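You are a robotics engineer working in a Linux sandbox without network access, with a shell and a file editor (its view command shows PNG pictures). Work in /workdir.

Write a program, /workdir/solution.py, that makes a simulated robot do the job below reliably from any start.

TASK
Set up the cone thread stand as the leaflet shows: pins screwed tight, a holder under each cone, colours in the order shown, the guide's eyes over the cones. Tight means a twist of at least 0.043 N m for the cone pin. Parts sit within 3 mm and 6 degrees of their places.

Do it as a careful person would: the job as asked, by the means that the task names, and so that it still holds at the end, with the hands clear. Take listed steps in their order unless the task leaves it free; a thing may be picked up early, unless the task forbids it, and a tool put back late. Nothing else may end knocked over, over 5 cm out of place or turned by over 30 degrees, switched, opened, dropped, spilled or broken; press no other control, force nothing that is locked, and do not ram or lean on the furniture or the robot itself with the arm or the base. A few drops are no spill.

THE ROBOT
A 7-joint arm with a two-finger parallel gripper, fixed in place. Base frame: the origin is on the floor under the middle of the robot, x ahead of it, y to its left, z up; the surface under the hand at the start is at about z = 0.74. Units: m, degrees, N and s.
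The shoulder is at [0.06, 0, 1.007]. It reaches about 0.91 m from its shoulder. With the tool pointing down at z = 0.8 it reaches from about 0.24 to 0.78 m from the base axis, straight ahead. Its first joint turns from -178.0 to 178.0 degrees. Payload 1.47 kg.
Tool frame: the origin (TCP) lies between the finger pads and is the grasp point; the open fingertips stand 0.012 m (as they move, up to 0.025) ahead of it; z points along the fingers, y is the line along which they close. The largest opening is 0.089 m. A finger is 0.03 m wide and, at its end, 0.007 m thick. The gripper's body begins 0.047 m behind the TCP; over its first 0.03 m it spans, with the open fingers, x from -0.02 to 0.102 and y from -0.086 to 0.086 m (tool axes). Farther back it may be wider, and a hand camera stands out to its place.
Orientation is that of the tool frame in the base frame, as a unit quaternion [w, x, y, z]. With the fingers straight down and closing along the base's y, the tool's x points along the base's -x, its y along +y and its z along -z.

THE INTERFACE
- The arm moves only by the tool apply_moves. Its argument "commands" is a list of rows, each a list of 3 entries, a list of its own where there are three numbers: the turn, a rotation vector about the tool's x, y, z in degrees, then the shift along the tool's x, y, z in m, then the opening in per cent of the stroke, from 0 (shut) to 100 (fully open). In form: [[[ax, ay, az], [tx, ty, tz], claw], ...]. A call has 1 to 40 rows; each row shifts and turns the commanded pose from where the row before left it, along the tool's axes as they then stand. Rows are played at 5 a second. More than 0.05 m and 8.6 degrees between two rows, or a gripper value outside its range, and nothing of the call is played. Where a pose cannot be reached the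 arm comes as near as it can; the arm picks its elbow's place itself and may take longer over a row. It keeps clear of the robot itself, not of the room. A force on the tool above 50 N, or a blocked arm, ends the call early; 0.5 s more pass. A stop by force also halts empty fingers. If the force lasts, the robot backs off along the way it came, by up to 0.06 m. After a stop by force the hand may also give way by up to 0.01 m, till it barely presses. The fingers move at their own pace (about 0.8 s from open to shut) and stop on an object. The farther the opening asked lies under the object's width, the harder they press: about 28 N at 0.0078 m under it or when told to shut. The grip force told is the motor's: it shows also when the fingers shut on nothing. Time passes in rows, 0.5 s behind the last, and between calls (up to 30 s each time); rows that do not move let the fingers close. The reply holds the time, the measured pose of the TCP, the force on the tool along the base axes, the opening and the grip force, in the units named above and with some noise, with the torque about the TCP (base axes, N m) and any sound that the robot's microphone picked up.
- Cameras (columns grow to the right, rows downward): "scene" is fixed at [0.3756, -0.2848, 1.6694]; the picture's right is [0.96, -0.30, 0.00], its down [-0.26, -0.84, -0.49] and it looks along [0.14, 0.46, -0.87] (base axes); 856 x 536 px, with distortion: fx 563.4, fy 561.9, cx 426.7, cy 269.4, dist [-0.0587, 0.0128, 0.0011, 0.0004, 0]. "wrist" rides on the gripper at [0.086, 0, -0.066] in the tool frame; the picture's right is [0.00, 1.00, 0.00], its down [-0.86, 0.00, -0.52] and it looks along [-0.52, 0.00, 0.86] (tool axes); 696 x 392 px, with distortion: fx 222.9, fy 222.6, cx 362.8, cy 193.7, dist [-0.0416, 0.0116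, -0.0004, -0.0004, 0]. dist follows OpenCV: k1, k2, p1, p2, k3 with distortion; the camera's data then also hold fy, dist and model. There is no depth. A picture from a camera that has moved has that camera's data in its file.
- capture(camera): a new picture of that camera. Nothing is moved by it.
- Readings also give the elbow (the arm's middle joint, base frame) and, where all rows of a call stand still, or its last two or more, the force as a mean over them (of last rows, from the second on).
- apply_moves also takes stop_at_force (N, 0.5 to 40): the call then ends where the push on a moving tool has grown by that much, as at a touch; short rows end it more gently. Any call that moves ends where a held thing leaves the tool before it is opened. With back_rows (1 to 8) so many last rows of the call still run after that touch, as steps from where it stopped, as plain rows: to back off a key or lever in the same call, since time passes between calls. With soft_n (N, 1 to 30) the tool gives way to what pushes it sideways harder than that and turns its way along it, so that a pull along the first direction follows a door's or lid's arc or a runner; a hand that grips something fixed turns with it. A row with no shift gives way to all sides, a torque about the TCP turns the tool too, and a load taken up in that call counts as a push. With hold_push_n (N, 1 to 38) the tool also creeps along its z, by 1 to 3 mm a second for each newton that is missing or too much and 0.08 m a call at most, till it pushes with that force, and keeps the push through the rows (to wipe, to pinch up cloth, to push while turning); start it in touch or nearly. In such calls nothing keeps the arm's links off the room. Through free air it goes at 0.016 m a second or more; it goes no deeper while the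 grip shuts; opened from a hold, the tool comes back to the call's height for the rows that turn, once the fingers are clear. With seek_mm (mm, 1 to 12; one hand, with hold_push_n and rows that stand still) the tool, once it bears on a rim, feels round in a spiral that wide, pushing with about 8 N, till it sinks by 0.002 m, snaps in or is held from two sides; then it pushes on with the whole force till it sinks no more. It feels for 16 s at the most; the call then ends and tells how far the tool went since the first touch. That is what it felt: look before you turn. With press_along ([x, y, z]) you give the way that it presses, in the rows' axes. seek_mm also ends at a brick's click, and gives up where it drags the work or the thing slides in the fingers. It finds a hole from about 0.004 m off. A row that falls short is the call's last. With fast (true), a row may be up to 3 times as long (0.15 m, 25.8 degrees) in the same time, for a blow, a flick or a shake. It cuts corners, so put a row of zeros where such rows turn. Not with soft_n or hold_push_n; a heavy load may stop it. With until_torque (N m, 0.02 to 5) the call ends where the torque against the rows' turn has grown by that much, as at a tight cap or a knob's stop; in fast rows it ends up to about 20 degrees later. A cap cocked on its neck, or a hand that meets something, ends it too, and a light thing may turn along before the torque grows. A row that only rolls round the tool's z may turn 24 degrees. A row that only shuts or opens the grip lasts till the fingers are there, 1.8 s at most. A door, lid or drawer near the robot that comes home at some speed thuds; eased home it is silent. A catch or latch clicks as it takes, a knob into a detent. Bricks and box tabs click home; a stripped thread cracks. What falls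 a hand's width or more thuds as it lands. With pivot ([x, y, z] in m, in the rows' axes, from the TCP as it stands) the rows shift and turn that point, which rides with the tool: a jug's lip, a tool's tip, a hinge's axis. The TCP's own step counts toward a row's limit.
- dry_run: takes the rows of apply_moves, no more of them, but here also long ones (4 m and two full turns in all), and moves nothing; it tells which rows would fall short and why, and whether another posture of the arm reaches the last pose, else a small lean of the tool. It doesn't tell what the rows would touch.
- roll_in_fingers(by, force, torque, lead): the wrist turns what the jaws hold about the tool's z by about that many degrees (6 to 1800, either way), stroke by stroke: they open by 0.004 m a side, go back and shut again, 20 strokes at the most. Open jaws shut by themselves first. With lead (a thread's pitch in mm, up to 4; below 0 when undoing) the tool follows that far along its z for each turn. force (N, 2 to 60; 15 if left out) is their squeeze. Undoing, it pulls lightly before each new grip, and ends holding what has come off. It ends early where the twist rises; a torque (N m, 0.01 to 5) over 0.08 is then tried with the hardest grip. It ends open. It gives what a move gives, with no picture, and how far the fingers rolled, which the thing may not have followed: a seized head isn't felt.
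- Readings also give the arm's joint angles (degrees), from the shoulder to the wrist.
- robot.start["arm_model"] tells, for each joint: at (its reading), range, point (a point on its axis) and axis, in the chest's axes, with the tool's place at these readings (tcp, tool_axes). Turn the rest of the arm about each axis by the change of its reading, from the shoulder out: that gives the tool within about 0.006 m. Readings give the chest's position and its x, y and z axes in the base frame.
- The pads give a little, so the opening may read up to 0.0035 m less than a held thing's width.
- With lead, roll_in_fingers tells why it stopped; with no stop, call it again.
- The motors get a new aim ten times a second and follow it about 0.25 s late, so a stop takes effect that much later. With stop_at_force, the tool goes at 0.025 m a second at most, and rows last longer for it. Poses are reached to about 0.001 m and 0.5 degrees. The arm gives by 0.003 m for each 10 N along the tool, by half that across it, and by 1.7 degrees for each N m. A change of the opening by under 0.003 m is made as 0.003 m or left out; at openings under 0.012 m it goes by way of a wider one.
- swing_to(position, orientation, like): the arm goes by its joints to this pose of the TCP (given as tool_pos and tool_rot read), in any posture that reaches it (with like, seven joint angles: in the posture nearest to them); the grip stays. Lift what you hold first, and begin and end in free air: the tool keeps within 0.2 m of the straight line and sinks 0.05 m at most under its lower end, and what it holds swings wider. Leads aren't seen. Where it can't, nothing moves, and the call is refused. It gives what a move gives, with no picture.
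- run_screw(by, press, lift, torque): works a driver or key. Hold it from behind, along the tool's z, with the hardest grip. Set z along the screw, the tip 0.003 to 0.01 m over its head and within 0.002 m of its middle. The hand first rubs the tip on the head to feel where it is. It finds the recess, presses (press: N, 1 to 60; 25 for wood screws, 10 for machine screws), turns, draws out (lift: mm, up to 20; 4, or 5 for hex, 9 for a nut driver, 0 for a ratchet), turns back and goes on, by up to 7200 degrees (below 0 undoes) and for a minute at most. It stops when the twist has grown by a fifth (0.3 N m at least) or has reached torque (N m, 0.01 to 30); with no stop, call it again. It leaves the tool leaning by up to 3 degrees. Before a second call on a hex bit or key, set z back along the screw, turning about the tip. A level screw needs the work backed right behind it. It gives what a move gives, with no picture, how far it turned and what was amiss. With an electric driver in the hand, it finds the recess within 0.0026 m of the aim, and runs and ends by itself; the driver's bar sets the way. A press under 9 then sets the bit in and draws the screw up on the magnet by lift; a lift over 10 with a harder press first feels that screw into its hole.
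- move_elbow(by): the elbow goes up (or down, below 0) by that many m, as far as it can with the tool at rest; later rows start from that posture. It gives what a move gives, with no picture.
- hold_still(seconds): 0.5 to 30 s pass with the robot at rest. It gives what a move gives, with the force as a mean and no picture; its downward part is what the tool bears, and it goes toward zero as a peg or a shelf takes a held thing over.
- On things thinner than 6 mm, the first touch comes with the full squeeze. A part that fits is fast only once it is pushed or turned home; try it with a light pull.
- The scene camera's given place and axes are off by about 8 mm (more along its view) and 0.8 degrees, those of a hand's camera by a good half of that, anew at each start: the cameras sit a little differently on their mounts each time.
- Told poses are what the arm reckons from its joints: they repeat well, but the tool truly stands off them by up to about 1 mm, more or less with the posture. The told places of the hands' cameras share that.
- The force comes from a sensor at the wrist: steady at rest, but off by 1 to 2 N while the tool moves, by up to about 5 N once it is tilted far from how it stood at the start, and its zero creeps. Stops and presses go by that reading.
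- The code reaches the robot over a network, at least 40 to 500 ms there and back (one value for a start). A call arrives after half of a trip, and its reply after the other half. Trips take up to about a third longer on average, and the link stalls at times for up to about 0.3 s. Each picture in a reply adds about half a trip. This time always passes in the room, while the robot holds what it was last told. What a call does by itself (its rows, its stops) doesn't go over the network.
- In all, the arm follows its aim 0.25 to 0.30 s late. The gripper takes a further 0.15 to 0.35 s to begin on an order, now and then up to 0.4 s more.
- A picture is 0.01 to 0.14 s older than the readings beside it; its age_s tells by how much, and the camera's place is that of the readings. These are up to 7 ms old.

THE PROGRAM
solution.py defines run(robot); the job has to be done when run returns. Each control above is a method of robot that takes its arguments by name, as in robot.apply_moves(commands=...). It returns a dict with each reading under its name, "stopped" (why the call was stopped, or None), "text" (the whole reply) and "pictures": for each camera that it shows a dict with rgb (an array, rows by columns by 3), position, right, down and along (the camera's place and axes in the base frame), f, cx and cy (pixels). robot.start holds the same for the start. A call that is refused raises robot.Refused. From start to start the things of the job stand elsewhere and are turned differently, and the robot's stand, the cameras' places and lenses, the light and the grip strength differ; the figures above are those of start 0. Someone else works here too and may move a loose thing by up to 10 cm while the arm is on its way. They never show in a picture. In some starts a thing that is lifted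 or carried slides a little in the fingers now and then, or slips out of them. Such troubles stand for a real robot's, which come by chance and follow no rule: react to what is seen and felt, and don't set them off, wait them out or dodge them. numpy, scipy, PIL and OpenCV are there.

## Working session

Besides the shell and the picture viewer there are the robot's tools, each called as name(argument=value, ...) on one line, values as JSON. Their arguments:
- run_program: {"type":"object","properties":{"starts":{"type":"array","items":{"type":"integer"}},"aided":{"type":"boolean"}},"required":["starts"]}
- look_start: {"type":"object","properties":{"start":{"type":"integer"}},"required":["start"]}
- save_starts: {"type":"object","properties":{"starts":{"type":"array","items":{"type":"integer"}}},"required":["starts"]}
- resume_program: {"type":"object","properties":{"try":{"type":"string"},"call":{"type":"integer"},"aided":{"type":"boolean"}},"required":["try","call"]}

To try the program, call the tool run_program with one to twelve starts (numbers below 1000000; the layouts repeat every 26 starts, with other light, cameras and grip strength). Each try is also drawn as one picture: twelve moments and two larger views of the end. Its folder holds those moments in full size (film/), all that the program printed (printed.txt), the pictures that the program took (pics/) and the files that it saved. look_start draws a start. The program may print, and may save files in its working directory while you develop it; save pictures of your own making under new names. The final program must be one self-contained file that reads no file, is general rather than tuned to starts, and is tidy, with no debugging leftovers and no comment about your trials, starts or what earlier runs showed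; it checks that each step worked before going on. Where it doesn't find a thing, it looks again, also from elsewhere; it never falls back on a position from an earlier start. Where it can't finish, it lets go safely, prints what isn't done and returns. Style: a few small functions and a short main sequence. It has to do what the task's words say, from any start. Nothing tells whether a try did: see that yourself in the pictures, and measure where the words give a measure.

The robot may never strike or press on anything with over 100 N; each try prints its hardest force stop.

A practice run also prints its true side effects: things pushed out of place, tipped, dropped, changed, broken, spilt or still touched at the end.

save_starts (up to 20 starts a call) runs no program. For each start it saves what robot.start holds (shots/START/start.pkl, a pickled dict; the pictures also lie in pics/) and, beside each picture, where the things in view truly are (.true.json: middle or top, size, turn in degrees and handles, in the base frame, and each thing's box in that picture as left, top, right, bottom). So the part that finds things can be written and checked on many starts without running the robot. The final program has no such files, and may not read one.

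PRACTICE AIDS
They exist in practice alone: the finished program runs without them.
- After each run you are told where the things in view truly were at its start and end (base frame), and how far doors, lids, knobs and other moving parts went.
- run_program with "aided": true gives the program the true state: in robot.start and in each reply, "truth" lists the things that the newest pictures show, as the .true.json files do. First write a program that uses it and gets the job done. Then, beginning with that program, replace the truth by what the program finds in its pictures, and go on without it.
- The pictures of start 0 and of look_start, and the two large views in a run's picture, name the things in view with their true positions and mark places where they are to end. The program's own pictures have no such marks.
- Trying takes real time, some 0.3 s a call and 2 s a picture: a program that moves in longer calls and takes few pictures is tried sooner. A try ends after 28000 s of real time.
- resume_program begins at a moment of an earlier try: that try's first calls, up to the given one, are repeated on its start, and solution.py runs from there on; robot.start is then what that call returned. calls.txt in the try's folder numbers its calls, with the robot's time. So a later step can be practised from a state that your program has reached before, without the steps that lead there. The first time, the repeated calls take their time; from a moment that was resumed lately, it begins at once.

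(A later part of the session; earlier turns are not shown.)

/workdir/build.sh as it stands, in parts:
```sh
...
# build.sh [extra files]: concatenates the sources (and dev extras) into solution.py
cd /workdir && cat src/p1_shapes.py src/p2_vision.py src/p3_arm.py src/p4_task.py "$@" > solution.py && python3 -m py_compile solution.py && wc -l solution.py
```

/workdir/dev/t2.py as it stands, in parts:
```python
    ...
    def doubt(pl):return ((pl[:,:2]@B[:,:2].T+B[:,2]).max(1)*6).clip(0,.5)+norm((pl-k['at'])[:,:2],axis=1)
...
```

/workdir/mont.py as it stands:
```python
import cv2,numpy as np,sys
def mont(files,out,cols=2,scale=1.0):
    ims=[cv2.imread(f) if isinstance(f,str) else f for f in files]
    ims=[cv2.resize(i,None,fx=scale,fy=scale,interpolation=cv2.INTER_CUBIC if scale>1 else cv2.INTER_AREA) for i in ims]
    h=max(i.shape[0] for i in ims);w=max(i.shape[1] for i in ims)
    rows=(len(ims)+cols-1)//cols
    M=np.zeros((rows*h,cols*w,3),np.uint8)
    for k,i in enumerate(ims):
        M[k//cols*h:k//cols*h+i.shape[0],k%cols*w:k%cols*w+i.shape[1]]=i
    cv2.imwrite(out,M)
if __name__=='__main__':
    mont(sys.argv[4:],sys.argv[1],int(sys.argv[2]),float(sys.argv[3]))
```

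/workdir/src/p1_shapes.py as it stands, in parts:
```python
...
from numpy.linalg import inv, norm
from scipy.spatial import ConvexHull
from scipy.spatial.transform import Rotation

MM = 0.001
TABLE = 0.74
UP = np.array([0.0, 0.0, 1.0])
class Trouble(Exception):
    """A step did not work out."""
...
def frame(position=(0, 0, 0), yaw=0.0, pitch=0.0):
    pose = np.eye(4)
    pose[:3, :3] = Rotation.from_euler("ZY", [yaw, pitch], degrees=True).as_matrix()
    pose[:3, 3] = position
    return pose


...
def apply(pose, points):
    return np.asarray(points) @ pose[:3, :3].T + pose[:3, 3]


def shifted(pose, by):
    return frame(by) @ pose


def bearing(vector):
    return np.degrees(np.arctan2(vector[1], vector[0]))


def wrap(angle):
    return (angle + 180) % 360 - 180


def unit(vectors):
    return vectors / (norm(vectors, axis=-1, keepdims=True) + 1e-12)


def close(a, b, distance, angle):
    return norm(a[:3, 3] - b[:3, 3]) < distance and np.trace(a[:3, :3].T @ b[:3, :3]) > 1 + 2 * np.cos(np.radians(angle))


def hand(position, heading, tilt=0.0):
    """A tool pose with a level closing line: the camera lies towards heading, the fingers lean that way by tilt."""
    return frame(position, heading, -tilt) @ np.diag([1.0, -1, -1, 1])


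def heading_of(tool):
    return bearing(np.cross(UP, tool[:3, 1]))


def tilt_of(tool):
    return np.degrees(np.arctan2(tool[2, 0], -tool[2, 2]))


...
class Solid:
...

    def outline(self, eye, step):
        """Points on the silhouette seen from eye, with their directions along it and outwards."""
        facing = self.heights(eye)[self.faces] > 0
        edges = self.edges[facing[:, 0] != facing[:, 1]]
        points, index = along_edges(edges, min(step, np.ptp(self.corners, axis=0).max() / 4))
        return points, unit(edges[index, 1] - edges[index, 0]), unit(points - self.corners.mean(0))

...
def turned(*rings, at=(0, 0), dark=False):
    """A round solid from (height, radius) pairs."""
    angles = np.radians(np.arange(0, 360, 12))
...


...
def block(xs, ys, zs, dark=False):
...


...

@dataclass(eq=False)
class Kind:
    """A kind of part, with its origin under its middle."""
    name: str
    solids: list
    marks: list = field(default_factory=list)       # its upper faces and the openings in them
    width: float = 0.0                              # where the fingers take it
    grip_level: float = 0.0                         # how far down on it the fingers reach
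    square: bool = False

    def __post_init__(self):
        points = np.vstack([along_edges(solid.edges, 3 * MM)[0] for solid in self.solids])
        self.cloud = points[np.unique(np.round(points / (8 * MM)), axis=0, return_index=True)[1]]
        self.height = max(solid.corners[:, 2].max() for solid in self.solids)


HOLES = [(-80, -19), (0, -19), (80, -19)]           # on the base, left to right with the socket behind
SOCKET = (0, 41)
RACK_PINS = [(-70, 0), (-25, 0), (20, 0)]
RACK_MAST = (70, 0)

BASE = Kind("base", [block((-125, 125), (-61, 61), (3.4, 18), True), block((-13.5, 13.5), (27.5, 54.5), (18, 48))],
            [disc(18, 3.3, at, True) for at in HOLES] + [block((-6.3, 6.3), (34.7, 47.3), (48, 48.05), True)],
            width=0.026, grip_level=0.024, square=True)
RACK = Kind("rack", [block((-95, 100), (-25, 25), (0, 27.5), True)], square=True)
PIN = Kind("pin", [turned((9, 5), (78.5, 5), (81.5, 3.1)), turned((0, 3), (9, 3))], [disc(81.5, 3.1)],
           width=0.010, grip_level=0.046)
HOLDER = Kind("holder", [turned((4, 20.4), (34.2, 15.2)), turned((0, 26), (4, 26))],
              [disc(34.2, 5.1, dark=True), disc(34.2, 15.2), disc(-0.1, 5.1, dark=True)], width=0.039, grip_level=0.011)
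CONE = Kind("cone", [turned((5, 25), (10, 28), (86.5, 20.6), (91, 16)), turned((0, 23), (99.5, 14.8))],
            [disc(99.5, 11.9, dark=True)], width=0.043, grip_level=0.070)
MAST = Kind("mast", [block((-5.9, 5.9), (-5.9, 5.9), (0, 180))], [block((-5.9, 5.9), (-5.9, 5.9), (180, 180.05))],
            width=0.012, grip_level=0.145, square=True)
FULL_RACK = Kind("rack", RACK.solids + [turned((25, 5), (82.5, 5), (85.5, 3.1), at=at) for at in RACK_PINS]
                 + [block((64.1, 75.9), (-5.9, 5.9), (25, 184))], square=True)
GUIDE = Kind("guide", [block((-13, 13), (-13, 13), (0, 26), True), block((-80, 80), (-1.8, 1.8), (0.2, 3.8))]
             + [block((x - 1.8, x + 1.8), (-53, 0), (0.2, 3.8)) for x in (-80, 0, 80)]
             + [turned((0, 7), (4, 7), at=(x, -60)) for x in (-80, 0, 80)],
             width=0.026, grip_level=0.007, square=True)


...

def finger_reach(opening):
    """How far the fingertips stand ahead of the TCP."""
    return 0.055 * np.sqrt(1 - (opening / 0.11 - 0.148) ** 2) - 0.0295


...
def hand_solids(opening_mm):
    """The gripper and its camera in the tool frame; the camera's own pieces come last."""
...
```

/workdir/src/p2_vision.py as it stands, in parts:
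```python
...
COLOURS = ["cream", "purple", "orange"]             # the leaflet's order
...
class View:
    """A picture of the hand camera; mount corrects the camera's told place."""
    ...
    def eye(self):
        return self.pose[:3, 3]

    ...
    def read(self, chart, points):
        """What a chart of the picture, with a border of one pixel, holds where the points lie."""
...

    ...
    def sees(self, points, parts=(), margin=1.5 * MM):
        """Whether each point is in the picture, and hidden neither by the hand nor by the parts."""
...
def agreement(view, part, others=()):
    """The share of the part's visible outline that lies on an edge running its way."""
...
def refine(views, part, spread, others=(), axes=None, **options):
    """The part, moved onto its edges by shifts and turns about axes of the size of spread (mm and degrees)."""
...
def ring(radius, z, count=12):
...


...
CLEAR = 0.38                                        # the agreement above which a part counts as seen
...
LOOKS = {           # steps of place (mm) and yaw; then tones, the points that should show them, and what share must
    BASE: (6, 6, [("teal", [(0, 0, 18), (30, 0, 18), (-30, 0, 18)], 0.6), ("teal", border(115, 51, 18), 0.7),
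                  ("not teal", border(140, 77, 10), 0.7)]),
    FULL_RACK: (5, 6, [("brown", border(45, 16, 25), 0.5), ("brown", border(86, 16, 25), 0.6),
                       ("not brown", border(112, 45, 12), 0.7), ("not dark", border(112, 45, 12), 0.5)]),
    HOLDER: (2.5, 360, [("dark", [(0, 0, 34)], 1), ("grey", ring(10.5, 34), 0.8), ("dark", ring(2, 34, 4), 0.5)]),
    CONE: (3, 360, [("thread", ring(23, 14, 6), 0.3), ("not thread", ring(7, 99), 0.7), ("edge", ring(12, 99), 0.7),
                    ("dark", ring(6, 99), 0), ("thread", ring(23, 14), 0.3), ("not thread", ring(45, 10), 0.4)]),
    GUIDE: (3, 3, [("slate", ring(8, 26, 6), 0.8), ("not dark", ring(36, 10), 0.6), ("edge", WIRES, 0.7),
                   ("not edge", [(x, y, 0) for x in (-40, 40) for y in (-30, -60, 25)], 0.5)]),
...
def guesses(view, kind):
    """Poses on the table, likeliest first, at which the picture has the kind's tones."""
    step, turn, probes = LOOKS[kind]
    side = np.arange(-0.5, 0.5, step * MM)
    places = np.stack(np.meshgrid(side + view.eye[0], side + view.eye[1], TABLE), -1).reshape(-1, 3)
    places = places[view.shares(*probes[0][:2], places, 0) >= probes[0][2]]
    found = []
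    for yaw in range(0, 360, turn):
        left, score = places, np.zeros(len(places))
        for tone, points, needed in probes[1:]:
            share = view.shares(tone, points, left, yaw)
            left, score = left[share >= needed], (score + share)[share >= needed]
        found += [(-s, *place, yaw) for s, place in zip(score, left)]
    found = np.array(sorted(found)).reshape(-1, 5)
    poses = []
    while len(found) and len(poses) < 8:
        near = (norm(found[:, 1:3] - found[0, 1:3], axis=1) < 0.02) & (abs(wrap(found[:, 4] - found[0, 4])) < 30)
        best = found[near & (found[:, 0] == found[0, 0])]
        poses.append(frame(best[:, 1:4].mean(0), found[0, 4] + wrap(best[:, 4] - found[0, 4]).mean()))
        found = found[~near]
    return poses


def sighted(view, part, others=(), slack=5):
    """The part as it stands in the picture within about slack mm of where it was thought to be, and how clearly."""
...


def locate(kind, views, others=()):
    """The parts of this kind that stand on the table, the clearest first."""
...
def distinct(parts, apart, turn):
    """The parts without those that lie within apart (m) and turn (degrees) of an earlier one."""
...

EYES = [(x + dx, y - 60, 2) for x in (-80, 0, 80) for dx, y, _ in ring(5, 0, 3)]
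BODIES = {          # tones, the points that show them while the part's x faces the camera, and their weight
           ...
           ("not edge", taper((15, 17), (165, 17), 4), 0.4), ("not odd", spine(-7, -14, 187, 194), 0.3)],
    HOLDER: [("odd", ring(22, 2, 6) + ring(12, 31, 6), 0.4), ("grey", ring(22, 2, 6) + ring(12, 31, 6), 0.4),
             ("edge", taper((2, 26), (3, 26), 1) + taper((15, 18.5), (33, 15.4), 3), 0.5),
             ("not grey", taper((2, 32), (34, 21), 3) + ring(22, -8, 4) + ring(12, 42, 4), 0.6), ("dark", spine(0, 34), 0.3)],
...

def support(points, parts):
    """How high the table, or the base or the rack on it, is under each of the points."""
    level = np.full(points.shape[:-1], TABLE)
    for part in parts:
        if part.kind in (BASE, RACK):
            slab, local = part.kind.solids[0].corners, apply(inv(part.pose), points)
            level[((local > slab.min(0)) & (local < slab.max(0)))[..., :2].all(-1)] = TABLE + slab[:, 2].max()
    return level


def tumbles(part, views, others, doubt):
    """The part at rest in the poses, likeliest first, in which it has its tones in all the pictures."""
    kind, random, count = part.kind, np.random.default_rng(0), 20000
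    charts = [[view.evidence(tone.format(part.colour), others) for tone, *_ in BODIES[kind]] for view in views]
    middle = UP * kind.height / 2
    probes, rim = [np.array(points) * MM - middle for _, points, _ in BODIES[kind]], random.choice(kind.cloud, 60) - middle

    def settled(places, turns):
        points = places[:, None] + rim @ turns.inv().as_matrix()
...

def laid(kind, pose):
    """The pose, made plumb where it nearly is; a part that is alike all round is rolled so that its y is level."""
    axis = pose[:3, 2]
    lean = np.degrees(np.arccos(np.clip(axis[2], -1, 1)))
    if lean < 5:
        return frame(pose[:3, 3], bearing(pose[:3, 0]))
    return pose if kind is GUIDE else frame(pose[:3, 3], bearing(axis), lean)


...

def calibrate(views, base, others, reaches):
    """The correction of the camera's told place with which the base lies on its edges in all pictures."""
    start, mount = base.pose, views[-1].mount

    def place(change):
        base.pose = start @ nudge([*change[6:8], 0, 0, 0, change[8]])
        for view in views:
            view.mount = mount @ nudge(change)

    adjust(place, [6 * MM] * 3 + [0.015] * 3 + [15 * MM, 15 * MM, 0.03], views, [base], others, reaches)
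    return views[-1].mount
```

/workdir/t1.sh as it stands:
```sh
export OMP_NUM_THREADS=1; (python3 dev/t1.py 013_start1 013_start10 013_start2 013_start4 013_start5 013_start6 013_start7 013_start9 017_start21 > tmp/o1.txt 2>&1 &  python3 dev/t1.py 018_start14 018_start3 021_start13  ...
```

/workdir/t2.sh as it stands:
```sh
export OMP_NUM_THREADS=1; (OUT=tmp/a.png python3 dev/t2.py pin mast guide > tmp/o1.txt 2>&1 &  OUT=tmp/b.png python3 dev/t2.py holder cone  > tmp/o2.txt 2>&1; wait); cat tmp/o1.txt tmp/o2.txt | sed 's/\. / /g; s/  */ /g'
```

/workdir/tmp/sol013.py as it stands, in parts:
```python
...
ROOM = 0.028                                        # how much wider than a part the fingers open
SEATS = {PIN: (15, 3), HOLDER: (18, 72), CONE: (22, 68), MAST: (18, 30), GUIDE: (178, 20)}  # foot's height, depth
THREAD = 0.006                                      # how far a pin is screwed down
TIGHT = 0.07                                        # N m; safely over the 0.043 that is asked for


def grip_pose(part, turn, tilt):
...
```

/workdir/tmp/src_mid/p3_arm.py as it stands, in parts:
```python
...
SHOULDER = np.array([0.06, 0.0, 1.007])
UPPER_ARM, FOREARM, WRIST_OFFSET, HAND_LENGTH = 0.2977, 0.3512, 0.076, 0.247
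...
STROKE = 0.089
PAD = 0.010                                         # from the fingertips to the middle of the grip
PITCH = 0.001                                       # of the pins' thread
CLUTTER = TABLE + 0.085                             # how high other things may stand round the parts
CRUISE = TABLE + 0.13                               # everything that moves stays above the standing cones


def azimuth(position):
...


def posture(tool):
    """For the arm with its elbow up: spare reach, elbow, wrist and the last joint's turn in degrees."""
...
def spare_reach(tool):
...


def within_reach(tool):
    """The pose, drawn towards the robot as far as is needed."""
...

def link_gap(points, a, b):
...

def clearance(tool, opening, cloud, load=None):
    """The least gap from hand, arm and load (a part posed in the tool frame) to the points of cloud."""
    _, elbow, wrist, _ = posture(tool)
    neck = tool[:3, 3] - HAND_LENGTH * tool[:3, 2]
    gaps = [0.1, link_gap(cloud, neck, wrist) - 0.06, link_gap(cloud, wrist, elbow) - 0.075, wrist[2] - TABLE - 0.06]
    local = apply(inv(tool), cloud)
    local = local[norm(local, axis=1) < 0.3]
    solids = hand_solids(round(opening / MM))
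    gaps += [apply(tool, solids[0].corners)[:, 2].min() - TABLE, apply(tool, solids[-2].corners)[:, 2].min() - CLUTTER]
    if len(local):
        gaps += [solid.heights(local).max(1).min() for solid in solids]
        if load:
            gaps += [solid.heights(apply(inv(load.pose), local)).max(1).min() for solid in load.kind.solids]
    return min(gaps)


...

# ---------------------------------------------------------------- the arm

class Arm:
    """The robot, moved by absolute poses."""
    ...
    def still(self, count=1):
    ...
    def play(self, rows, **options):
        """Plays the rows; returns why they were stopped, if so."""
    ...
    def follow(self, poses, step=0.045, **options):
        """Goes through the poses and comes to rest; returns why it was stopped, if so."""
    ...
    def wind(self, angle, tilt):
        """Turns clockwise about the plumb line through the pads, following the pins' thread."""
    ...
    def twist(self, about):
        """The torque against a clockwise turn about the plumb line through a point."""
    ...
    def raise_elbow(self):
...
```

```bash
cd /workdir
python3 - <<'E'
s=open('src/p1_shapes.py').read()
s=s.replace("from scipy.spatial import ConvexHull\n","from scipy.ndimage import maximum_filter1d\nfrom scipy.spatial import ConvexHull, KDTree\n")
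s=s.replace('''    square: bool = False

    def __post_init__''','''    symmetry: int = 15                              # it is the same after a turn by this; 15 stands for round

    def __post_init__''')
s=s.replace('''        self.height = max(solid.corners[:, 2].max() for solid in self.solids)
''','''        self.height = max(solid.corners[:, 2].max() for solid in self.solids)
        self.square = self.symmetry > 15
''')
s=s.replace('''            width=0.026, grip_level=0.024, square=True)
RACK = Kind("rack", [block((-95, 100), (-25, 25), (0, 27.5), True)], square=True)''','''            symmetry=360)
SLAB = Kind("base", BASE.solids[:1], symmetry=180)
RACK = Kind("rack", [block((-95, 100), (-25, 25), (0, 27.5), True)], symmetry=360)''')
s=s.replace("width=0.043, grip_level=0.070)","width=0.0455, grip_level=0.058)")
s=s.replace("grip_level=0.145, square=True)","grip_level=0.145, symmetry=90)")
s=s.replace("(25, 184))], square=True)","(25, 184))], symmetry=360)")
s=s.replace("grip_level=0.007, square=True)","grip_level=0.007, symmetry=360)")
a=s.index("@dataclass(eq=False)\nclass Part:");b=s.index("def finger_reach")
s=s[:a]+'''@dataclass(eq=False)
class Part:
    kind: Kind
    pose: np.ndarray
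    colour: str = ""
    carrier: object = None                          # the rack or the base, if the part stands in one
    seats: list = field(default_factory=list)       # its places in these
    lost: bool = False                              # whether pose is only where it was last known to be
    seen: float = 0.0                               # the share of it that was in view
    score: float = 0.0                              # how well it matched there

    def __str__(self):
        return f"{self.colour} {self.kind.name}".strip()

    @property
    def position(self):
        return self.pose[:3, 3]

    @property
    def middle(self):
        return apply(self.pose, UP * self.kind.height / 2)

    @property
    def plumb(self):
        return self.pose[2, 2] > np.cos(np.radians(5))

    @property
    def cloud(self):
        return apply(self.pose, self.kind.cloud)


@dataclass(eq=False)
class Place:
    """Where a part may go: a pose on a carrier or on the table, the turns that are as good, and the seat's depth."""
    pose: np.ndarray
    turns: tuple = (0,)
    carrier: Part = None
    depth: float = 0.0

    @property
    def goals(self):
        return [(self.carrier.pose @ self.pose if self.carrier else self.pose) @ frame(yaw=turn) for turn in self.turns]

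    @property
    def hover(self):
        """How far over the place a part is held to be looked at."""
        return self.depth + 0.018


def seat_in(carrier, at, kind):
    level, depth = SEATS[kind] if carrier.kind is BASE else (4, 23.5)
    return Place(frame(np.array([*at, level]) * MM), range(0, 360, kind.symmetry), carrier, depth * MM)


def support(points, parts):
    """How high the table, or the base or the rack on it, is under each of the points."""
    level = np.full(points.shape[:-1], TABLE)
    for part in parts:
        if part.kind in (BASE, RACK):
            slab, local = part.kind.solids[0].corners, (points - part.position) @ part.pose[:3, :3]
            level[((local > slab.min(0)) & (local < slab.max(0)))[..., :2].all(-1)] = TABLE + slab[:, 2].max()
    return level


'''+s[b:]
s=s.replace('''

@dataclass(eq=False)
class Part:''','''SEATS = {PIN: (15, 3), HOLDER: (18, 72), CONE: (22, 68), MAST: (18, 30), GUIDE: (178, 20)}  # foot's height, depth


@dataclass(eq=False)
class Part:''',1)
open('src/p1_shapes.py','w').write(s)

s=open('src/p2_vision.py').read()
a=s.index("def support(");b=s.index("def tumbles(")
s=s[:a]+s[b:]
s=s.replace("    BASE: (6, 6,",'    "base": (6, 6,').replace("    FULL_RACK: (5, 6,",'    "rack": (5, 6,').replace("    HOLDER: (2.5, 360,",'    "holder": (2.5, 360,').replace("    CONE: (3, 360,",'    "cone": (3, 360,').replace("    GUIDE: (3, 3,",'    "guide": (3, 3,')
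s=s.replace("LOOKS[kind]","LOOKS[kind.name]")
s=s.replace('''HOLDER: [("odd", ring(22, 2, 6) + ring(12, 31, 6), 0.4), ("grey", ring(22, 2, 6) + ring(12, 31, 6), 0.4),
''','''HOLDER: [("grey", ring(22, 2, 6) + ring(12, 31, 6), 0.8),
''')
a=s.index("def laid(");b=s.index("def calibrate(")
s=s[:a]+'''def attitudes(rough):
    """The poses from which to fit a part whose tones give its place well, but less so how it is turned."""
    kind, middle = rough.kind, frame(rough.middle)
    if kind in (HOLDER, CONE):
        turns = [(0, 0), (0, 180)] + [(yaw, 100) for yaw in range(0, 360, 45)]
        return [rough.pose] + [middle @ frame((0, 0, 0), *turn) @ frame(-UP * kind.height / 2) for turn in turns]
    return [rough.pose @ frame(yaw=turn) for turn in {PIN: (), MAST: (0, 30, 60), GUIDE: (0,)}[kind]]


def locate_fallen(part, views, others, doubt):
    """The lost part in its likeliest pose, however it lies or stands, with a score that doubt(places) lowers."""
    kind, roughs = part.kind, distinct(tumbles(part, views, others, doubt), 0.02, 20)[:3]
    found = [replace(rough, score=0.4 * rough.score) for rough in roughs if kind is PIN]    # its outline is faint
    below = frame([*part.position[:2], support(part.position[None], others)[0]], bearing(part.pose[:3, 0]))
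    for pose in [below] + [seat.goals[0] for seat in part.seats] + [pose for rough in roughs for pose in attitudes(rough)]:
        fit = replace(part, pose=pose)
        fit = refine(views, fit, (6, 6, 6, 8, 8, 8), others, frame(fit.middle))
        shares = np.array([view.sees(fit.cloud, others).mean() for view in views])
        fit.score = shares @ [agreement(view, fit, others) for view in views] / max(shares.sum(), 1.5)
        fit.score -= 0.2 * doubt(fit.middle[None])[0] + 20 * max(0.0, TABLE - 0.003 - fit.cloud[:, 2].min())
        found.append(fit)
    return squared(max(found, key=lambda fit: fit.score), part.position)


def squared(part, foot):
    """The part, plumb or flat where it nearly is; a shaft is rolled so that its y is level, its foot nearest to foot."""
    kind, axis = part.kind, part.pose[:3, 2]
    if kind is MAST and axis @ (part.middle - foot + 0.1 * UP) < 0:
        axis = -axis
    lean = np.degrees(np.arccos(np.clip(axis[2], -1, 1)))
    if lean < 5:
        turn = frame(yaw=bearing(part.pose[:3, 0]))
    elif kind is GUIDE:
        return part
    else:
        turn = frame((0, 0, 0), bearing(axis), 90 if kind is PIN and abs(lean - 90) < 8 else lean)
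    return replace(part, pose=frame(part.middle) @ turn @ frame(-UP * kind.height / 2))


'''+s[b:]
open('src/p2_vision.py','w').write(s)

s=open('src/p3_arm.py').read()
s=s.replace('''CLUTTER = TABLE + 0.085                             # how high other things may stand round the parts
CRUISE = TABLE + 0.13                               # everything that moves stays above the standing cones
''','''CLUTTER = 0.08                                      # how high other things may stand round the parts
CRUISE = TABLE + 0.13                               # the empty hand stays above the standing cones
''')
a=s.index("def clearance(");b=s.index("# ---------------------------------------------------------------- the arm")
s=s[:a]+'''def corners(tool, solids):
    return apply(tool, np.vstack([solid.corners for solid in solids]))


def lowest_point(tool, opening, load=None):
    lowest = corners(tool, hand_solids(round(opening / MM)))[:, 2].min()
    return min(lowest, apply(tool, load.cloud)[:, 2].min()) if load else lowest


def arc(start, goal, step):
    """Poses a step apart from start to goal: round the shoulder, little tilted and within the last joint's range."""
    def polar(tool):
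        around = azimuth(tool[:3, 3])
        return np.array([around, norm(tool[:2, 3] - SHOULDER[:2]), tool[2, 3],
                         wrap(heading_of(tool) - around), tilt_of(tool)])

    keys, poses = np.array([polar(start)] * 2 + [polar(goal)] * 2), [start]
    if abs(keys[1, 3] - keys[2, 3]) > 20:
        keys[1:3, 4] = keys[1:3, 4].clip(-15, 30)
    for a, b in zip(keys, keys[1:]):
        change = b - a
        length = norm([np.radians(change[0]) * max(a[1], b[1]), change[1], change[2]])
        count = int(max(length / step, np.hypot(change[0] + change[3], change[4]) / 7.5) + 0.95)
        for around, radius, z, turn, tilt in np.linspace(a, b, count + 1)[1:]:
            poses.append(hand([*(SHOULDER[:2] + radius * frame(yaw=around)[:2, 0]), z], around + turn, tilt))
    return poses


class Room:
    """What the arm keeps off: the parts, and whatever may stand beyond the table that is known to be bare."""

    def __init__(self, parts, bare):
        self.parts, self.bounds, self.strains = parts, ConvexHull(bare).equations, {}
        self.cloud = np.vstack([np.zeros((1, 3))] + [part.cloud for part in parts])

    def beyond(self, points):
        return (points[:, :2] @ self.bounds[:, :2].T + self.bounds[:, 2]).max(1)

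    def headroom(self, points):
        return (points[:, 2] - support(points, self.parts) - (2 * self.beyond(points) - 0.06).clip(0, CLUTTER)).min()

    def clearance(self, tool, opening, load=None, above=0.0):
        """The least gap from hand, arm and load (a part posed in the tool frame) to what stands higher than above."""
        _, elbow, wrist, _ = posture(tool)
        neck, solids = tool[:3, 3] - HAND_LENGTH * tool[:3, 2], hand_solids(round(opening / MM))
        gaps = [self.headroom(corners(tool, solids[:2] + solids[-2:])), self.headroom(wrist[None]) - 0.055]
        cloud = self.cloud[(self.cloud[:, 2] > above) & (norm(self.cloud - tool[:3, 3], axis=1) < 0.45)]
        if len(cloud):
            gaps += [link_gap(cloud, neck, wrist) - 0.06, link_gap(cloud, wrist, elbow) - 0.075]
        bodies = [(tool, solid) for solid in solids]
        if load:
            gaps.append(self.headroom(apply(tool, load.cloud)))
            bodies += [(tool @ load.pose, solid) for solid in load.kind.solids]
        return min(gaps + [solid.gap(apply(inv(pose), cloud)) for pose, solid in bodies])

    def strain(self, tool, rise, opening):
        """How awkward it is to come straight down to the pose from rise above it; infinite where it can't be done."""
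        key = *np.round(tool[:3].ravel(), 3), rise, opening
        if key not in self.strains:
            spare, gap = min(spare_reach(tool), spare_reach(shifted(tool, UP * rise))), 0.04
            points = corners(tool, hand_solids(round(opening / MM)))
            free = spare > 0.004 and (points[:, 2] - support(points, self.parts)).min() > 0.001
            for height in (0, 0.025, 0.05, 0.08, 0.12):
                pose = shifted(tool, UP * height)
                if free and gap > 0.003:
                    pose = pose if height < rise else within_reach(pose)
                    gap = min(gap, self.clearance(pose, opening, above=points[:, 2].min()))
            cost = 0.012 / spare + 0.02 / gap + (posture(tool)[3] / 150) ** 2
            self.strains[key] = cost if free and gap > 0.003 else np.inf
        return self.strains[key]

    def route(self, start, goal, opening, load=None):
        """A way from start to goal: over the parts for the empty hand, low and round them with a load."""
        floor, gap, step = (TABLE + 0.03, 0.02, 0.025) if load else (CRUISE, 0.03, 0.04)

        def lifted(pose):
            rise = floor - lowest_point(pose, opening, load)
            pose = shifted(pose, UP * (rise if load else max(rise, 0.0)))
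            while pose[2, 3] < TABLE + 0.4 and self.clearance(within_reach(pose), opening, load) < gap:
                pose = shifted(pose, UP * 0.015)
            return pose

        def risk(way):
            places = np.array([pose[:3, 3] for pose in way])
            length = norm(np.diff(places[:, :2], axis=0), axis=1).sum()
            return (places[:, 2] + 2 * (self.beyond(places) + 0.04).clip(0)).mean() + 0.1 * length

        straight = arc(start, goal, step)
        places = np.array([pose[:3, 3] for pose in straight])
        shares = norm((places - places[0])[:, :2], axis=1) / (norm((places[-1] - places[0])[:2]) + 1e-9)
        asides = np.sin(np.pi * shares)[:, None] * np.cross(UP, places[-1] - places[0])
        way = min(([lifted(shifted(pose, bulge * aside)) for pose, aside in zip(straight, asides)]
                   for bulge in ((0, -0.15, 0.15, -0.3, 0.3) if load else (0,))), key=risk)
        heights = maximum_filter1d([pose[2, 3] for pose in way], 3)
        return [within_reach(shifted(pose, UP * (height - pose[2, 3]))) for pose, height in zip(way, heights)] + [goal]


'''+s[b:]
open('src/p3_arm.py','w').write(s)
s=open('src/p1_shapes.py').read()
s=s.replace('''    def outline(self, eye, step):''','''    def gap(self, points):
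        """About how far the nearest of the points is, up to 0.05 m."""
        near = ((points > self.corners.min(0) - 0.05) & (points < self.corners.max(0) + 0.05)).all(1)
        return self.heights(points[near]).max(1).min(initial=0.05)

    def outline(self, eye, step):''')
open('src/p1_shapes.py','w').write(s)
E
cat > src/p4_task.py <<'E'


# ---------------------------------------------------------------- choosing grips

TILTS = (0, 15, 30, 45, 60, -15, -30)
RISE = 0.055                                        # how far over a grip the hand stops and looks
ROOM = 0.028                                        # how much wider than a part the fingers open
LEANS = {PIN: (90, 0), MAST: (90, 0), HOLDER: (0, 106), CONE: (0, 95), GUIDE: (0,)}     # how parts rest, best first
THREAD = 0.006                                      # how far a pin is screwed down
TIGHT = 0.043                                       # N m


@dataclass
class Grip:
    turn: float = 0.0                               # of the hand about the part's axis
    tilt: float = 0.0
    opening: float = STROKE
    skew: float = 0.0                               # the closing fingers turn a square part straight by this
    cost: float = np.inf


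def grip_pose(part, grip):
    """The tool pose that takes the part, with the fingertips just clear of what it rests on."""
    kind, across = part.kind, (part.pose @ frame(yaw=grip.turn))[:3, 1]
    tool = hand((0, 0, 0), bearing(np.cross(across, UP)) + grip.skew, grip.tilt)
    level = kind.grip_level + abs(part.pose[:3, 2] @ tool[:3, :3]) @ [0.015, 0, PAD]
    tool = shifted(tool, apply(part.pose, UP * level)) @ frame(UP * (PAD - finger_reach(kind.width)))
    return shifted(tool, UP * max(0.0, part.cloud[:, 2].min() + 0.002 - lowest_point(tool, kind.width)))


def gripped(part, grip, tool):
    """The part in the tool frame, once the closing fingers have squared and centred it."""
    pose, level = inv(tool) @ part.pose, part.kind.grip_level
    centre, axis, across = apply(pose, UP * level) * [1, 0, 1], unit(pose[:3, 2] * [1, 0, 1]), [0, -1, 0]
    pose[:3] = np.c_[np.cross(across, axis), across, axis, centre - level * axis]
    return replace(part, pose=pose @ frame(yaw=-grip.turn * (part.kind is GUIDE)))


def awkwardness(tilt):
    return (tilt / (35 if tilt > 0 else 22)) ** 2 if -62 < tilt < 80 else np.inf


def grips(part):
    """The ways to take the part with a level closing line, the plainest first."""
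    kind, slack = part.kind, int(part.kind is GUIDE)
    turns = [turn for turn in range(0, 360, min(kind.symmetry, 90))
             if abs((part.pose @ frame(yaw=turn))[2, 1]) < 0.01 + 0.35 * slack]
    ways = product(turns, TILTS, (ROOM, 0.012), (0, -10, 10)[:1 + 2 * slack])
    return sorted((Grip(turn, tilt, kind.width + room, skew, awkwardness(tilt) + 0.3 * abs(skew) + 6 * (room < ROOM))
                   for turn, tilt, room, skew in ways), key=lambda grip: grip.cost)


def placings(load, opening, place, room):
    """For each of the place's goals, how awkward it is to set the load down there."""
    tools = [goal @ inv(load.pose) for goal in place.goals]
    costs = [awkwardness(tilt_of(tool)) for tool in tools]
    return [cost + room.strain(tool, place.hover, opening) if cost < np.inf else cost for cost, tool in zip(costs, tools)]


def best_grip(part, place, room, limit=np.inf):
    """The grip with which the part is best taken and set down at the place; its cost is infinite if none is under limit."""
    best = Grip()
    for grip in grips(part):
        if grip.cost + 1 > limit:
            break
        tool = grip_pose(part, grip)
        grip.cost += room.strain(tool, RISE, grip.opening)
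        if grip.cost + 0.5 < limit:
            load = gripped(part, grip, tool)
            if min(solid.gap(load.cloud) for solid in hand_solids(0)[:2] + hand_solids(0)[-2:]) > 0.004:
                grip.cost += min(placings(load, grip.opening, place, room))
                best, limit = (grip, grip.cost) if grip.cost < limit else (best, limit)
    return best


def stopovers(part, room):
    """Free places on the bare table where the part may be stood or laid, each with a cost."""
    kind, taken = part.kind, KDTree(room.cloud[:, :2])
    spots = np.stack(np.meshgrid(np.arange(-0.3, 0.9, 0.02), np.arange(-0.6, 0.9, 0.02), TABLE), -1).reshape(-1, 3)
    spots = spots[(room.beyond(spots) < 0) & (support(spots, room.parts) == TABLE)]
    merits = (np.minimum(taken.query(spots[:, :2])[0], 0.03 - room.beyond(spots)).clip(0, 0.1)
              - 0.1 * norm(spots - part.middle, axis=1) - 0.2 * abs(norm((spots - SHOULDER)[:, :2], axis=1) - 0.47))
    for _ in range(5):
        spot = spots[np.argmax(merits)]
        merits[norm(spots - spot, axis=1) < 0.07] = -1
        for (rank, lean), yaw in product(enumerate(LEANS[kind]), range(0, 360, 30)):
            points = apply(frame((0, 0, 0), yaw, lean), kind.cloud)
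            shift = spot - [*points.mean(0)[:2], points[:, 2].min()]
            if taken.query((points + shift)[:, :2])[0].min() > 0.015 and room.beyond(points + shift).max() < 0.02:
                yield 50 * rank, Place(frame(shift, yaw, lean), (0, 180) if lean else (0,), depth=0.012)


def next_leg(part, place, room):
    """The grip and the place for the part's next move: its seat, or on the way there a place on the table."""
    if part.plumb or part.kind in (PIN, MAST):
        grip = best_grip(part, place, room)
        if grip.cost < np.inf:
            return grip, place
    best, limit = None, np.inf
    for cost, stop in stopovers(part, room):
        grip = best_grip(part, stop, room, limit - cost - 1)
        cost += grip.cost
        if cost < limit:
            there = replace(part, pose=stop.pose)
            onward = there.plumb or part.kind in (PIN, MAST)
            cost += min(100, best_grip(there, place, room, min(100, limit - cost)).cost) if onward else 30
            best, limit = ((grip, stop), cost) if cost < limit else (best, limit)
    if not best:
        raise Trouble(f"there is no way to take the {part}")
    return best


def best_stroke(pin, room):
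    """The grip that begins the widest stroke with which the hand can screw the pin, and that stroke's span."""
    turns, strokes = azimuth(pin.position) - bearing(pin.pose[:3, 0]) + np.arange(140, -141, -10), []

    def free(grip):
        tool = grip_pose(pin, grip)
        return min(spare_reach(tool), room.clearance(tool, grip.opening)) > 0.01

    for tilt in (0, 8, 15, 22, 30):
        for fits, run in groupby([Grip(turn, tilt, PIN.width + ROOM) for turn in turns], free):
            run = list(run)
            while fits and run and room.strain(grip_pose(pin, run[0]), RISE, run[0].opening) == np.inf:
                run.pop(0)
            if fits and len(run) > 3:
                strokes.append((run[0], run[0].turn - run[-1].turn))
    if not strokes:
        raise Trouble("there is no room to turn the pin")
    return max(strokes, key=lambda stroke: stroke[1] * (1 if stroke[0].tilt else 2) - 2 * stroke[0].tilt)


# ---------------------------------------------------------------- knowing where the parts are

def round_shoulder(around, radius, height=0.0):
    return np.r_[SHOULDER[:2] + radius * frame(yaw=around)[:2, 0], TABLE + height]


class Bench:
    """The arm, and what it knows of the parts."""

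    def __init__(self, robot):
        self.arm, self.mount = Arm(robot), np.eye(4)
        self.bare = np.eye(3, 2) * MM               # the corners of the table that is known to be bare
        self.held = self.load = self.grip = None    # the part in the fingers, its copy in the tool frame, its grip
        unknown = frame(round_shoulder(30, 0.5))
        self.base, rack = Part(BASE, unknown, lost=True), Part(RACK, unknown, lost=True)
        self.parts = [self.base, rack] + [Part(CONE, unknown, colour, lost=True) for colour in COLOURS]
        self.parts += [Part(kind, unknown, lost=True) for kind in (HOLDER, HOLDER, HOLDER, GUIDE)]
        for kind, at in zip((PIN, PIN, PIN, MAST), RACK_PINS + [RACK_MAST]):
            seat = seat_in(rack, at, kind)
            self.parts.append(Part(kind, seat.goals[0], carrier=rack, seats=[seat]))

    def others(self, *parts):
        return [part for part in self.parts if part not in parts and not (part.carrier or part).lost]

    def room(self, *without):
        return Room(self.others(*without), self.bare)

    def look(self):
        picture = self.arm.robot.capture(camera="wrist")["pictures"]["wrist"]
        return View(picture, self.arm.tool, self.arm.opening, self.mount)

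    def go(self, poses, step=0.045, **options):
        """Goes through the poses, minding the load; returns why it was stopped, if so."""
        stopped = self.arm.follow(poses, step, **options)
        if self.held and ("left the tool" in (stopped or "") or self.arm.opening < self.held.kind.width - 0.007):
            part = self.held
            part.pose = self.arm.tool @ self.load.pose
            self.let_go()
            raise Trouble(f"the {part} slipped out")
        return stopped

    def let_go(self):
        """Opens the fingers and draws them off."""
        self.held = self.load = None
        self.arm.grip(self.grip.opening)
        self.go([shifted(self.arm.tool, UP * RISE)])

    def travel(self, tool, opening=STROKE):
        """Goes to the pose; empty fingers take the opening on the way."""
        arm, way = self.arm, [tool]
        if not self.held:
            arm.claw = 100 * opening / STROKE
        if not close(arm.tool, tool, 0.012, 8):
            way = self.room().route(arm.tool, tool, max(arm.opening, arm.claw / 100 * STROKE), self.load)
        if self.go(way) or not close(arm.tool, tool, 0.008, 3):
            raise Trouble("the hand didn't get to its place")
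        arm.raise_elbow()

    def circle(self, spot, height=0.245):
        """Four pictures from all round a spot."""
        above, views = within_reach(hand([*spot[:2], TABLE + height], 0))[:3, 3], []
        for turn in np.array([-135, -45, 45, 135]) * (1 if wrap(heading_of(self.arm.tool) - azimuth(above)) < 0 else -1):
            self.travel(hand(above, azimuth(above) + turn))
            views.append(self.look())
        return views

    def survey(self):
        """Finds the base, works out from it how the camera sits, and then finds the other parts."""
        arm, views, slabs = self.arm, [], []
        arm.follow([shifted(arm.tool, UP * max(0.0, TABLE + 0.32 - arm.tool[2, 3]))])
        for radius in (0.52, 0.42, 0.6):
            for around in sorted(range(-25, 90, 27), reverse=bool(azimuth(arm.tool[:3, 3]) > 30)) * (not slabs):
                (self.travel if views else arm.swing)(hand(round_shoulder(around, radius, 0.32), around, 28))
                views.append(self.look())
            slabs = slabs or locate(SLAB, views[-5:])
        if slabs:
            views += self.circle(slabs[0].position)
            calibrate(views[-4:], slabs[0], [], (20, 14, 10, 6, 4, 3))
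            self.review(views[-4:], [BASE])
        if self.base.lost:
            raise Trouble("the base wasn't found")
        self.mount = calibrate(views, self.base, [], (6, 4, 3, 2))
        self.review(views, [RACK, CONE, HOLDER, GUIDE])
        self.mount = calibrate(views, self.base, self.others(self.base), (3, 2))

    def update(self, part, pose):
        """Takes the part's new pose; what stands in it goes with it, and the table under it is bare."""
        for other in self.parts:
            if other.carrier is part:
                other.pose = pose @ inv(part.pose) @ other.pose
        part.pose, part.lost = pose, False
        points = np.vstack([self.bare[norm(self.bare, axis=1) > 0.01], part.cloud[:, :2]])
        self.bare = points[ConvexHull(points).vertices]

    def review(self, views, kinds=(CONE, HOLDER, GUIDE)):
        """Takes from the pictures the places of standing parts that were lost or have been moved."""
        for kind in kinds:
            loose = [part for part in self.parts if part.kind is kind and not part.carrier and part is not self.held]
            others = self.others(*loose, *[part for part in self.parts if part.carrier in loose])
            found = locate(FULL_RACK if kind is RACK else kind, views, others) if loose else []
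            found = [seen for seen in found if seen.score > 0.25 and support(seen.position[None], others) == TABLE]

            def shift(part, seen):
                return 0.02 if part.lost else norm(part.position - seen.position)

            for seen in sorted(found, key=lambda seen: min(shift(part, seen) for part in loose) >= 0.02):
                part = min(loose, key=lambda part: shift(part, seen) + (part.colour != seen.colour), default=None)
                if part and part.colour == seen.colour and shift(part, seen) < 0.13:
                    loose.remove(part)
                    self.update(part, seen.pose)

    def confirm(self, part, view, slack=5):
        """Takes the part's place from the picture; it is lost if the picture doesn't show it about where it should be."""
        held = [replace(self.load, pose=view.tool @ self.load.pose)] if self.held else []
        seen = sighted(view, part, self.others(part) + held, slack)
        if seen.score < CLEAR:
            part.lost = True
            raise Trouble(f"the {part} isn't where it was")
        self.update(part, seen.pose)

    def scan(self, part, spot):
        """The lost part as it is likeliest seen from all round a spot."""
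        views, room = self.circle(spot, max(0.245, part.kind.height + 0.09)), self.room()
        self.review(views, dict.fromkeys([BASE, RACK, CONE, HOLDER, GUIDE]))
        if not part.lost or part.kind in (BASE, RACK):
            return replace(part, score=float(not part.lost))
        return locate_fallen(part, views, self.others(), lambda places: (6 * room.beyond(places)).clip(0, 0.5)
                             + norm((places - spot)[:, :2], axis=1))

    def search(self, part):
        """Looks for a lost part: from here, from all round where it was last, and then all over the table."""
        if part.kind.name in LOOKS:
            self.review([self.look()], [part.kind])
        spots = np.array([round_shoulder(*polar) for polar in product(range(-30, 100, 30), (0.4, 0.62))])
        spots = sorted(spots[self.room().beyond(spots) < 0.12], key=lambda spot: norm(spot - part.middle))
        best = replace(part, score=float(not part.lost))
        for spot in [part.middle] + spots:
            if best.score < SURE:
                found = self.scan(part, spot)
                if part.lost and found.score > FAINT and norm((found.middle - spot)[:2]) > 0.12:
                    found = self.scan(part, found.middle)
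                best = max(best, found, key=lambda fit: fit.score)
        if best.score < FAINT:
            raise Trouble(f"the {part} wasn't found")
        self.update(part, best.pose)
        for seat in part.seats:
            if any(close(best.pose, goal, 0.005, 9) for goal in seat.goals):
                part.pose, part.carrier = seat.goals[0], seat.carrier


# ---------------------------------------------------------------- handling the parts

class Fitter(Bench):
    """Takes parts and seats them."""

    def reach_round(self, part, grip):
        """Brings the open fingers down round the part, looking at it on the way."""
        planned, self.grip = grip_pose(part, grip), grip
        self.travel(shifted(planned, UP * RISE), grip.opening)
        view, standing = self.look(), part.plumb and part.kind.name in LOOKS and not part.carrier
        self.review([view])
        if standing or part.carrier:
            self.confirm(part.carrier or part, view)
        tool = grip_pose(part, grip)
        if not close(tool, planned, 0.01, 6) or self.room(part).clearance(tool, grip.opening, above=tool[2, 3]) < 0:
            raise Trouble(f"the {part} or its neighbour has been moved")
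        self.go([shifted(tool, UP * (RISE - 0.005))])
        self.go([tool], stop_at_force=8)
        if standing:
            self.confirm(part, self.look(), 2)
        if not close(self.arm.tool, grip_pose(part, grip), 0.004, 4):
            part.lost = not part.carrier
            self.let_go()
            raise Trouble(f"the fingers didn't get round the {part}")

    def pinch(self, part):
        """Shuts the fingers on the part."""
        self.arm.grip(0)
        if not -0.005 < self.arm.opening - part.kind.width < 0.016:
            part.lost, part.carrier = True, None
            self.let_go()
            raise Trouble(f"the fingers missed the {part}")

    def take(self, part, grip):
        self.reach_round(part, grip)
        self.pinch(part)
        self.held, self.load = part, gripped(part, grip, self.arm.tool)
        part.lost, part.carrier = True, None
        self.go([shifted(self.arm.tool, UP * 0.03)], 0.015)

    def check_load(self, view):
        """Takes from the picture how the part now sits in the fingers, where it may have slid or turned."""
        held, others = replace(self.load, pose=view.tool @ self.load.pose), self.others()
        pads = frame(apply(view.tool, UP * (finger_reach(view.opening) - PAD)), heading_of(view.tool))
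        fits = [refine([view], held, (1, 1, 0, 0, 0, 0), others, pads, reaches=(4, 3, 2, 2))]
        for drop, pitch in product((0, 6, 12), (0, -6, 6)):
            slid = replace(held, pose=pads @ frame(-UP * drop * MM, 0, pitch) @ inv(pads) @ held.pose)
            fits.append(refine([view], slid, (3, 1, 4, 0, 4, 0), others, pads))
        scores = [agreement(view, fit, others) + 0.2 * (fit is fits[0]) for fit in fits]
        if max(scores) > CLEAR + 0.2:
            self.load.pose = inv(view.tool) @ fits[np.argmax(scores)].pose

    def aim(self, place):
        """Holds the load over the place; returns the pose in which it will stand there."""
        for _ in range(5):
            tools = [goal @ inv(self.load.pose) for goal in place.goals]
            costs = placings(self.load, self.grip.opening, place, self.room())
            best = int(np.argmin([cost - 0.3 * close(self.arm.tool, tool, 0.2, 7) for cost, tool in zip(costs, tools)]))
            if costs[best] == np.inf:
                break
            self.travel(shifted(tools[best], UP * place.hover))
            view = self.look()
            self.check_load(view)
            if place.carrier:
                self.confirm(place.carrier, view)
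            if close(place.goals[best] @ inv(self.load.pose), tools[best], 0.005, 3):
                return place.goals[best]
        raise Trouble(f"the {self.held} couldn't be lined up")

    def lower(self, tool, start):
        """Lowers the load from start over the pose till it bears; returns how high over the pose the tool then is."""
        arm = self.arm
        self.go([shifted(arm.tool, UP * max(0.0, tool[2, 3] + start - arm.tool[2, 3])), shifted(tool, UP * start)], 0.015)
        if not self.go([shifted(tool, UP * (start - 0.003))], stop_at_force=4):
            self.go([shifted(tool, -UP * 0.008)], 0.003, stop_at_force=4)
        return arm.tool[2, 3] - tool[2, 3]

    def seat(self, tool, place):
        """Lowers the load into its seat by touch, trying round about where it bears too early."""
        arm, depth, start = self.arm, place.depth, place.hover
        if self.held.kind is PIN:                   # its hole is shallow, so the rim's height is felt first
            beside = unit((SHOULDER - tool[:3, 3]) * [1, 1, 0]) * 0.006
            tool, start = shifted(tool, UP * (self.lower(shifted(tool, beside), start) - depth)), depth + 0.007
        for offset in [(0, 0, 0)] + ring(0.002, 0, 6):
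            if self.lower(shifted(tool, offset), start) > min(depth / 2, 0.003):
                arm.play(arm.still(5), hold_push_n=8, seek_mm=2, press_along=(-UP @ arm.tool[:3, :3]).tolist())
            if arm.tool[2, 3] - tool[2, 3] < depth / 2:
                return
            start = arm.tool[2, 3] - tool[2, 3] + 0.007
        self.go([shifted(tool, UP * place.hover)], 0.015)
        raise Trouble(f"the {self.held} didn't go in")

    def set_down(self, place):
        """Sets the load down at the place and lets it go; it counts as lost till it is seen there."""
        part, goal = self.held, self.aim(place)
        if place.carrier:
            self.seat(goal @ inv(self.load.pose), place)
        else:
            self.lower(goal @ inv(self.load.pose), place.hover)
        part.pose = goal
        self.let_go()
        if place.carrier and (part.kind is PIN or self.sits(part)):
            part.lost, part.carrier = False, place.carrier

    def sits(self, part):
        """Whether a picture shows the part at its place on the base."""
        view = self.look()
        seen = refine([view], part, (1, 1, 3, 1, 1, 2 * part.kind.square), self.others())
        return agreement(view, seen, self.others()) > CLEAR and close(seen.pose, part.pose, 0.004, 5)

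    def put_aside(self):
        """Sets the load down on the table."""
        room = self.room()
        stops = [(cost + min(placings(self.load, self.grip.opening, stop, room)), stop)
                 for cost, stop in stopovers(self.held, room)]
        if not stops:
            raise Trouble(f"there is no room for the {self.held}")
        self.set_down(min(stops, key=lambda stop: stop[0])[1])

    def stroke(self, pin, angle, tilt, steps=1):
        """Grips the pin, turns it and goes back with the fingers open; returns the twist after each step."""
        arm, twists = self.arm, []
        idle = arm.twist(pin.position)
        self.pinch(pin)
        for _ in range(steps):
            arm.wind(angle / steps, tilt)
            twists.append(arm.twist(pin.position))
        arm.grip(PIN.width + 0.014)
        idle = (idle + arm.twist(pin.position)) / 2
        arm.wind(-angle, tilt)
        return np.array(twists) - idle

    def screw(self, pin):
        """Runs the pin down its thread, then tightens it in short strokes till the fingers slip on it."""
        grip, span = best_stroke(pin, self.room(pin))
        self.reach_round(pin, grip)
        start, left, firm = grip_pose(pin, grip), 360 * THREAD / PITCH - 120, []
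        while left > -900 and not (len(firm) > 1 and max(firm) > 1.2 * TIGHT):
            if not close(self.arm.tool, start, 0.0015, 2):
                self.go([start])
            angle = min(span, max(left, 50))
            twists = self.stroke(pin, angle, grip.tilt, 1 if left > 0 else 5)
            if left <= 0 and np.median(twists) > 0.6 * TIGHT:
                firm.append(max(twists))
            left -= angle
        self.let_go()
        if left <= -900:
            raise Trouble("the pin didn't get tight")
        pin.pose = shifted(pin.pose, -UP * THREAD)

    def advance(self, part, place):
        """Does the next thing that the part needs; returns whether it is then fitted."""
        for needed in (self.base, part.carrier or part):
            if needed.lost and needed is not self.held:
                self.search(needed)
        if part.carrier is self.base:
            if part.kind is PIN:
                self.screw(part)
            return True
        if not self.held:
            grip, place = next_leg(part, place, self.room(part))
            self.take(part, grip)
        self.set_down(place)
        return False

    def fit(self, kind, at, colour=""):
        """Seats a part of the kind at a place of the base, taking it up again wherever it gets to."""
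        place, misses = seat_in(self.base, at, kind), 0
        part = min((part for part in self.parts if (part.kind, part.colour) == (kind, colour) and part.carrier is not self.base),
                   key=lambda part: np.inf if (part.carrier or part).lost else best_grip(part, place, self.room(part)).cost)
        part.seats.append(place)
        for _ in range(14):
            try:
                if self.held and misses > 1:
                    self.put_aside()
                if self.advance(part, place):
                    return
            except Trouble as trouble:
                print(f"Trying again, as {trouble}.")
                misses = misses + 1 if self.held else 0
        raise Trouble(f"the {part} couldn't be fitted")

    def withdraw(self):
        """Sets down what the hand still holds, and lifts it clear."""
        if self.held:
            try:
                self.put_aside()
            except Trouble:
                if self.held:
                    self.go([shifted(self.arm.tool, -UP * 0.25)], stop_at_force=4)
                    self.let_go()
        self.go([within_reach(shifted(self.arm.tool, UP * max(0.0, TABLE + 0.3 - self.arm.tool[2, 3])))])


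STEPS = ([(PIN, at) for at in HOLES] + [(HOLDER, at) for at in HOLES]
         + [(CONE, at, colour) for at, colour in zip(HOLES, COLOURS)] + [(MAST, SOCKET), (GUIDE, SOCKET)])


def run(robot):
    fitter, steps = Fitter(robot), list(STEPS)
    try:
        fitter.survey()
        while steps:
            fitter.fit(*steps[0])
            steps.pop(0)
    except (Trouble, robot.Refused) as trouble:
        print(f"Stopped, as {trouble}. Not fitted:", ", ".join(" ".join([*colour, kind.name]) for kind, _, *colour in steps))
    fitter.withdraw()
E
python3 - <<'E'
s=open('/workdir/src/p2_vision.py').read()
s=s.replace('''EYES = [''','''SURE, FAINT = 0.45, 0.28                            # the scores above which a lost part is, or may be, found
EYES = [''')
open('/workdir/src/p2_vision.py','w').write(s)
E
./build.sh
```

```text
1375 solution.py
```

```bash
cd /workdir && wc -l src/*.py && cp -r src tmp/src_ctx3_a && grep -n "\.yaw\|\.spot(" src/*.py; python3 -m pyflakes solution.py 2>/dev/null | head; awk 'length>125{print FILENAME":"FNR": "length}' src/*.py; grep -n "\.yaw\|\.spot(" dev/lib.py dev/hook.py dev/t1.py dev/t2.py | cut -c1-90
```

```text
  269 src/p1_shapes.py
  397 src/p2_vision.py
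  219 src/p3_arm.py
  490 src/p4_task.py
 1375 total
src/p2_vision.py:299: 126
src/p4_task.py:451: 129
dev/hook.py:10:def _pt(p): return f"{p.colour}{p.kind.name}{p.position*1e3} y{p.yaw:.1f} u
dev/t1.py:23:        e=norm(q.position-p.position);a=abs(wrap(q.yaw-p.yaw))*p.kind.square
dev/t1.py:30:        rack=Part(RACK,found.pose);P+=[rack,Part(MAST,rack.spot(RACK_MAST,4),
```

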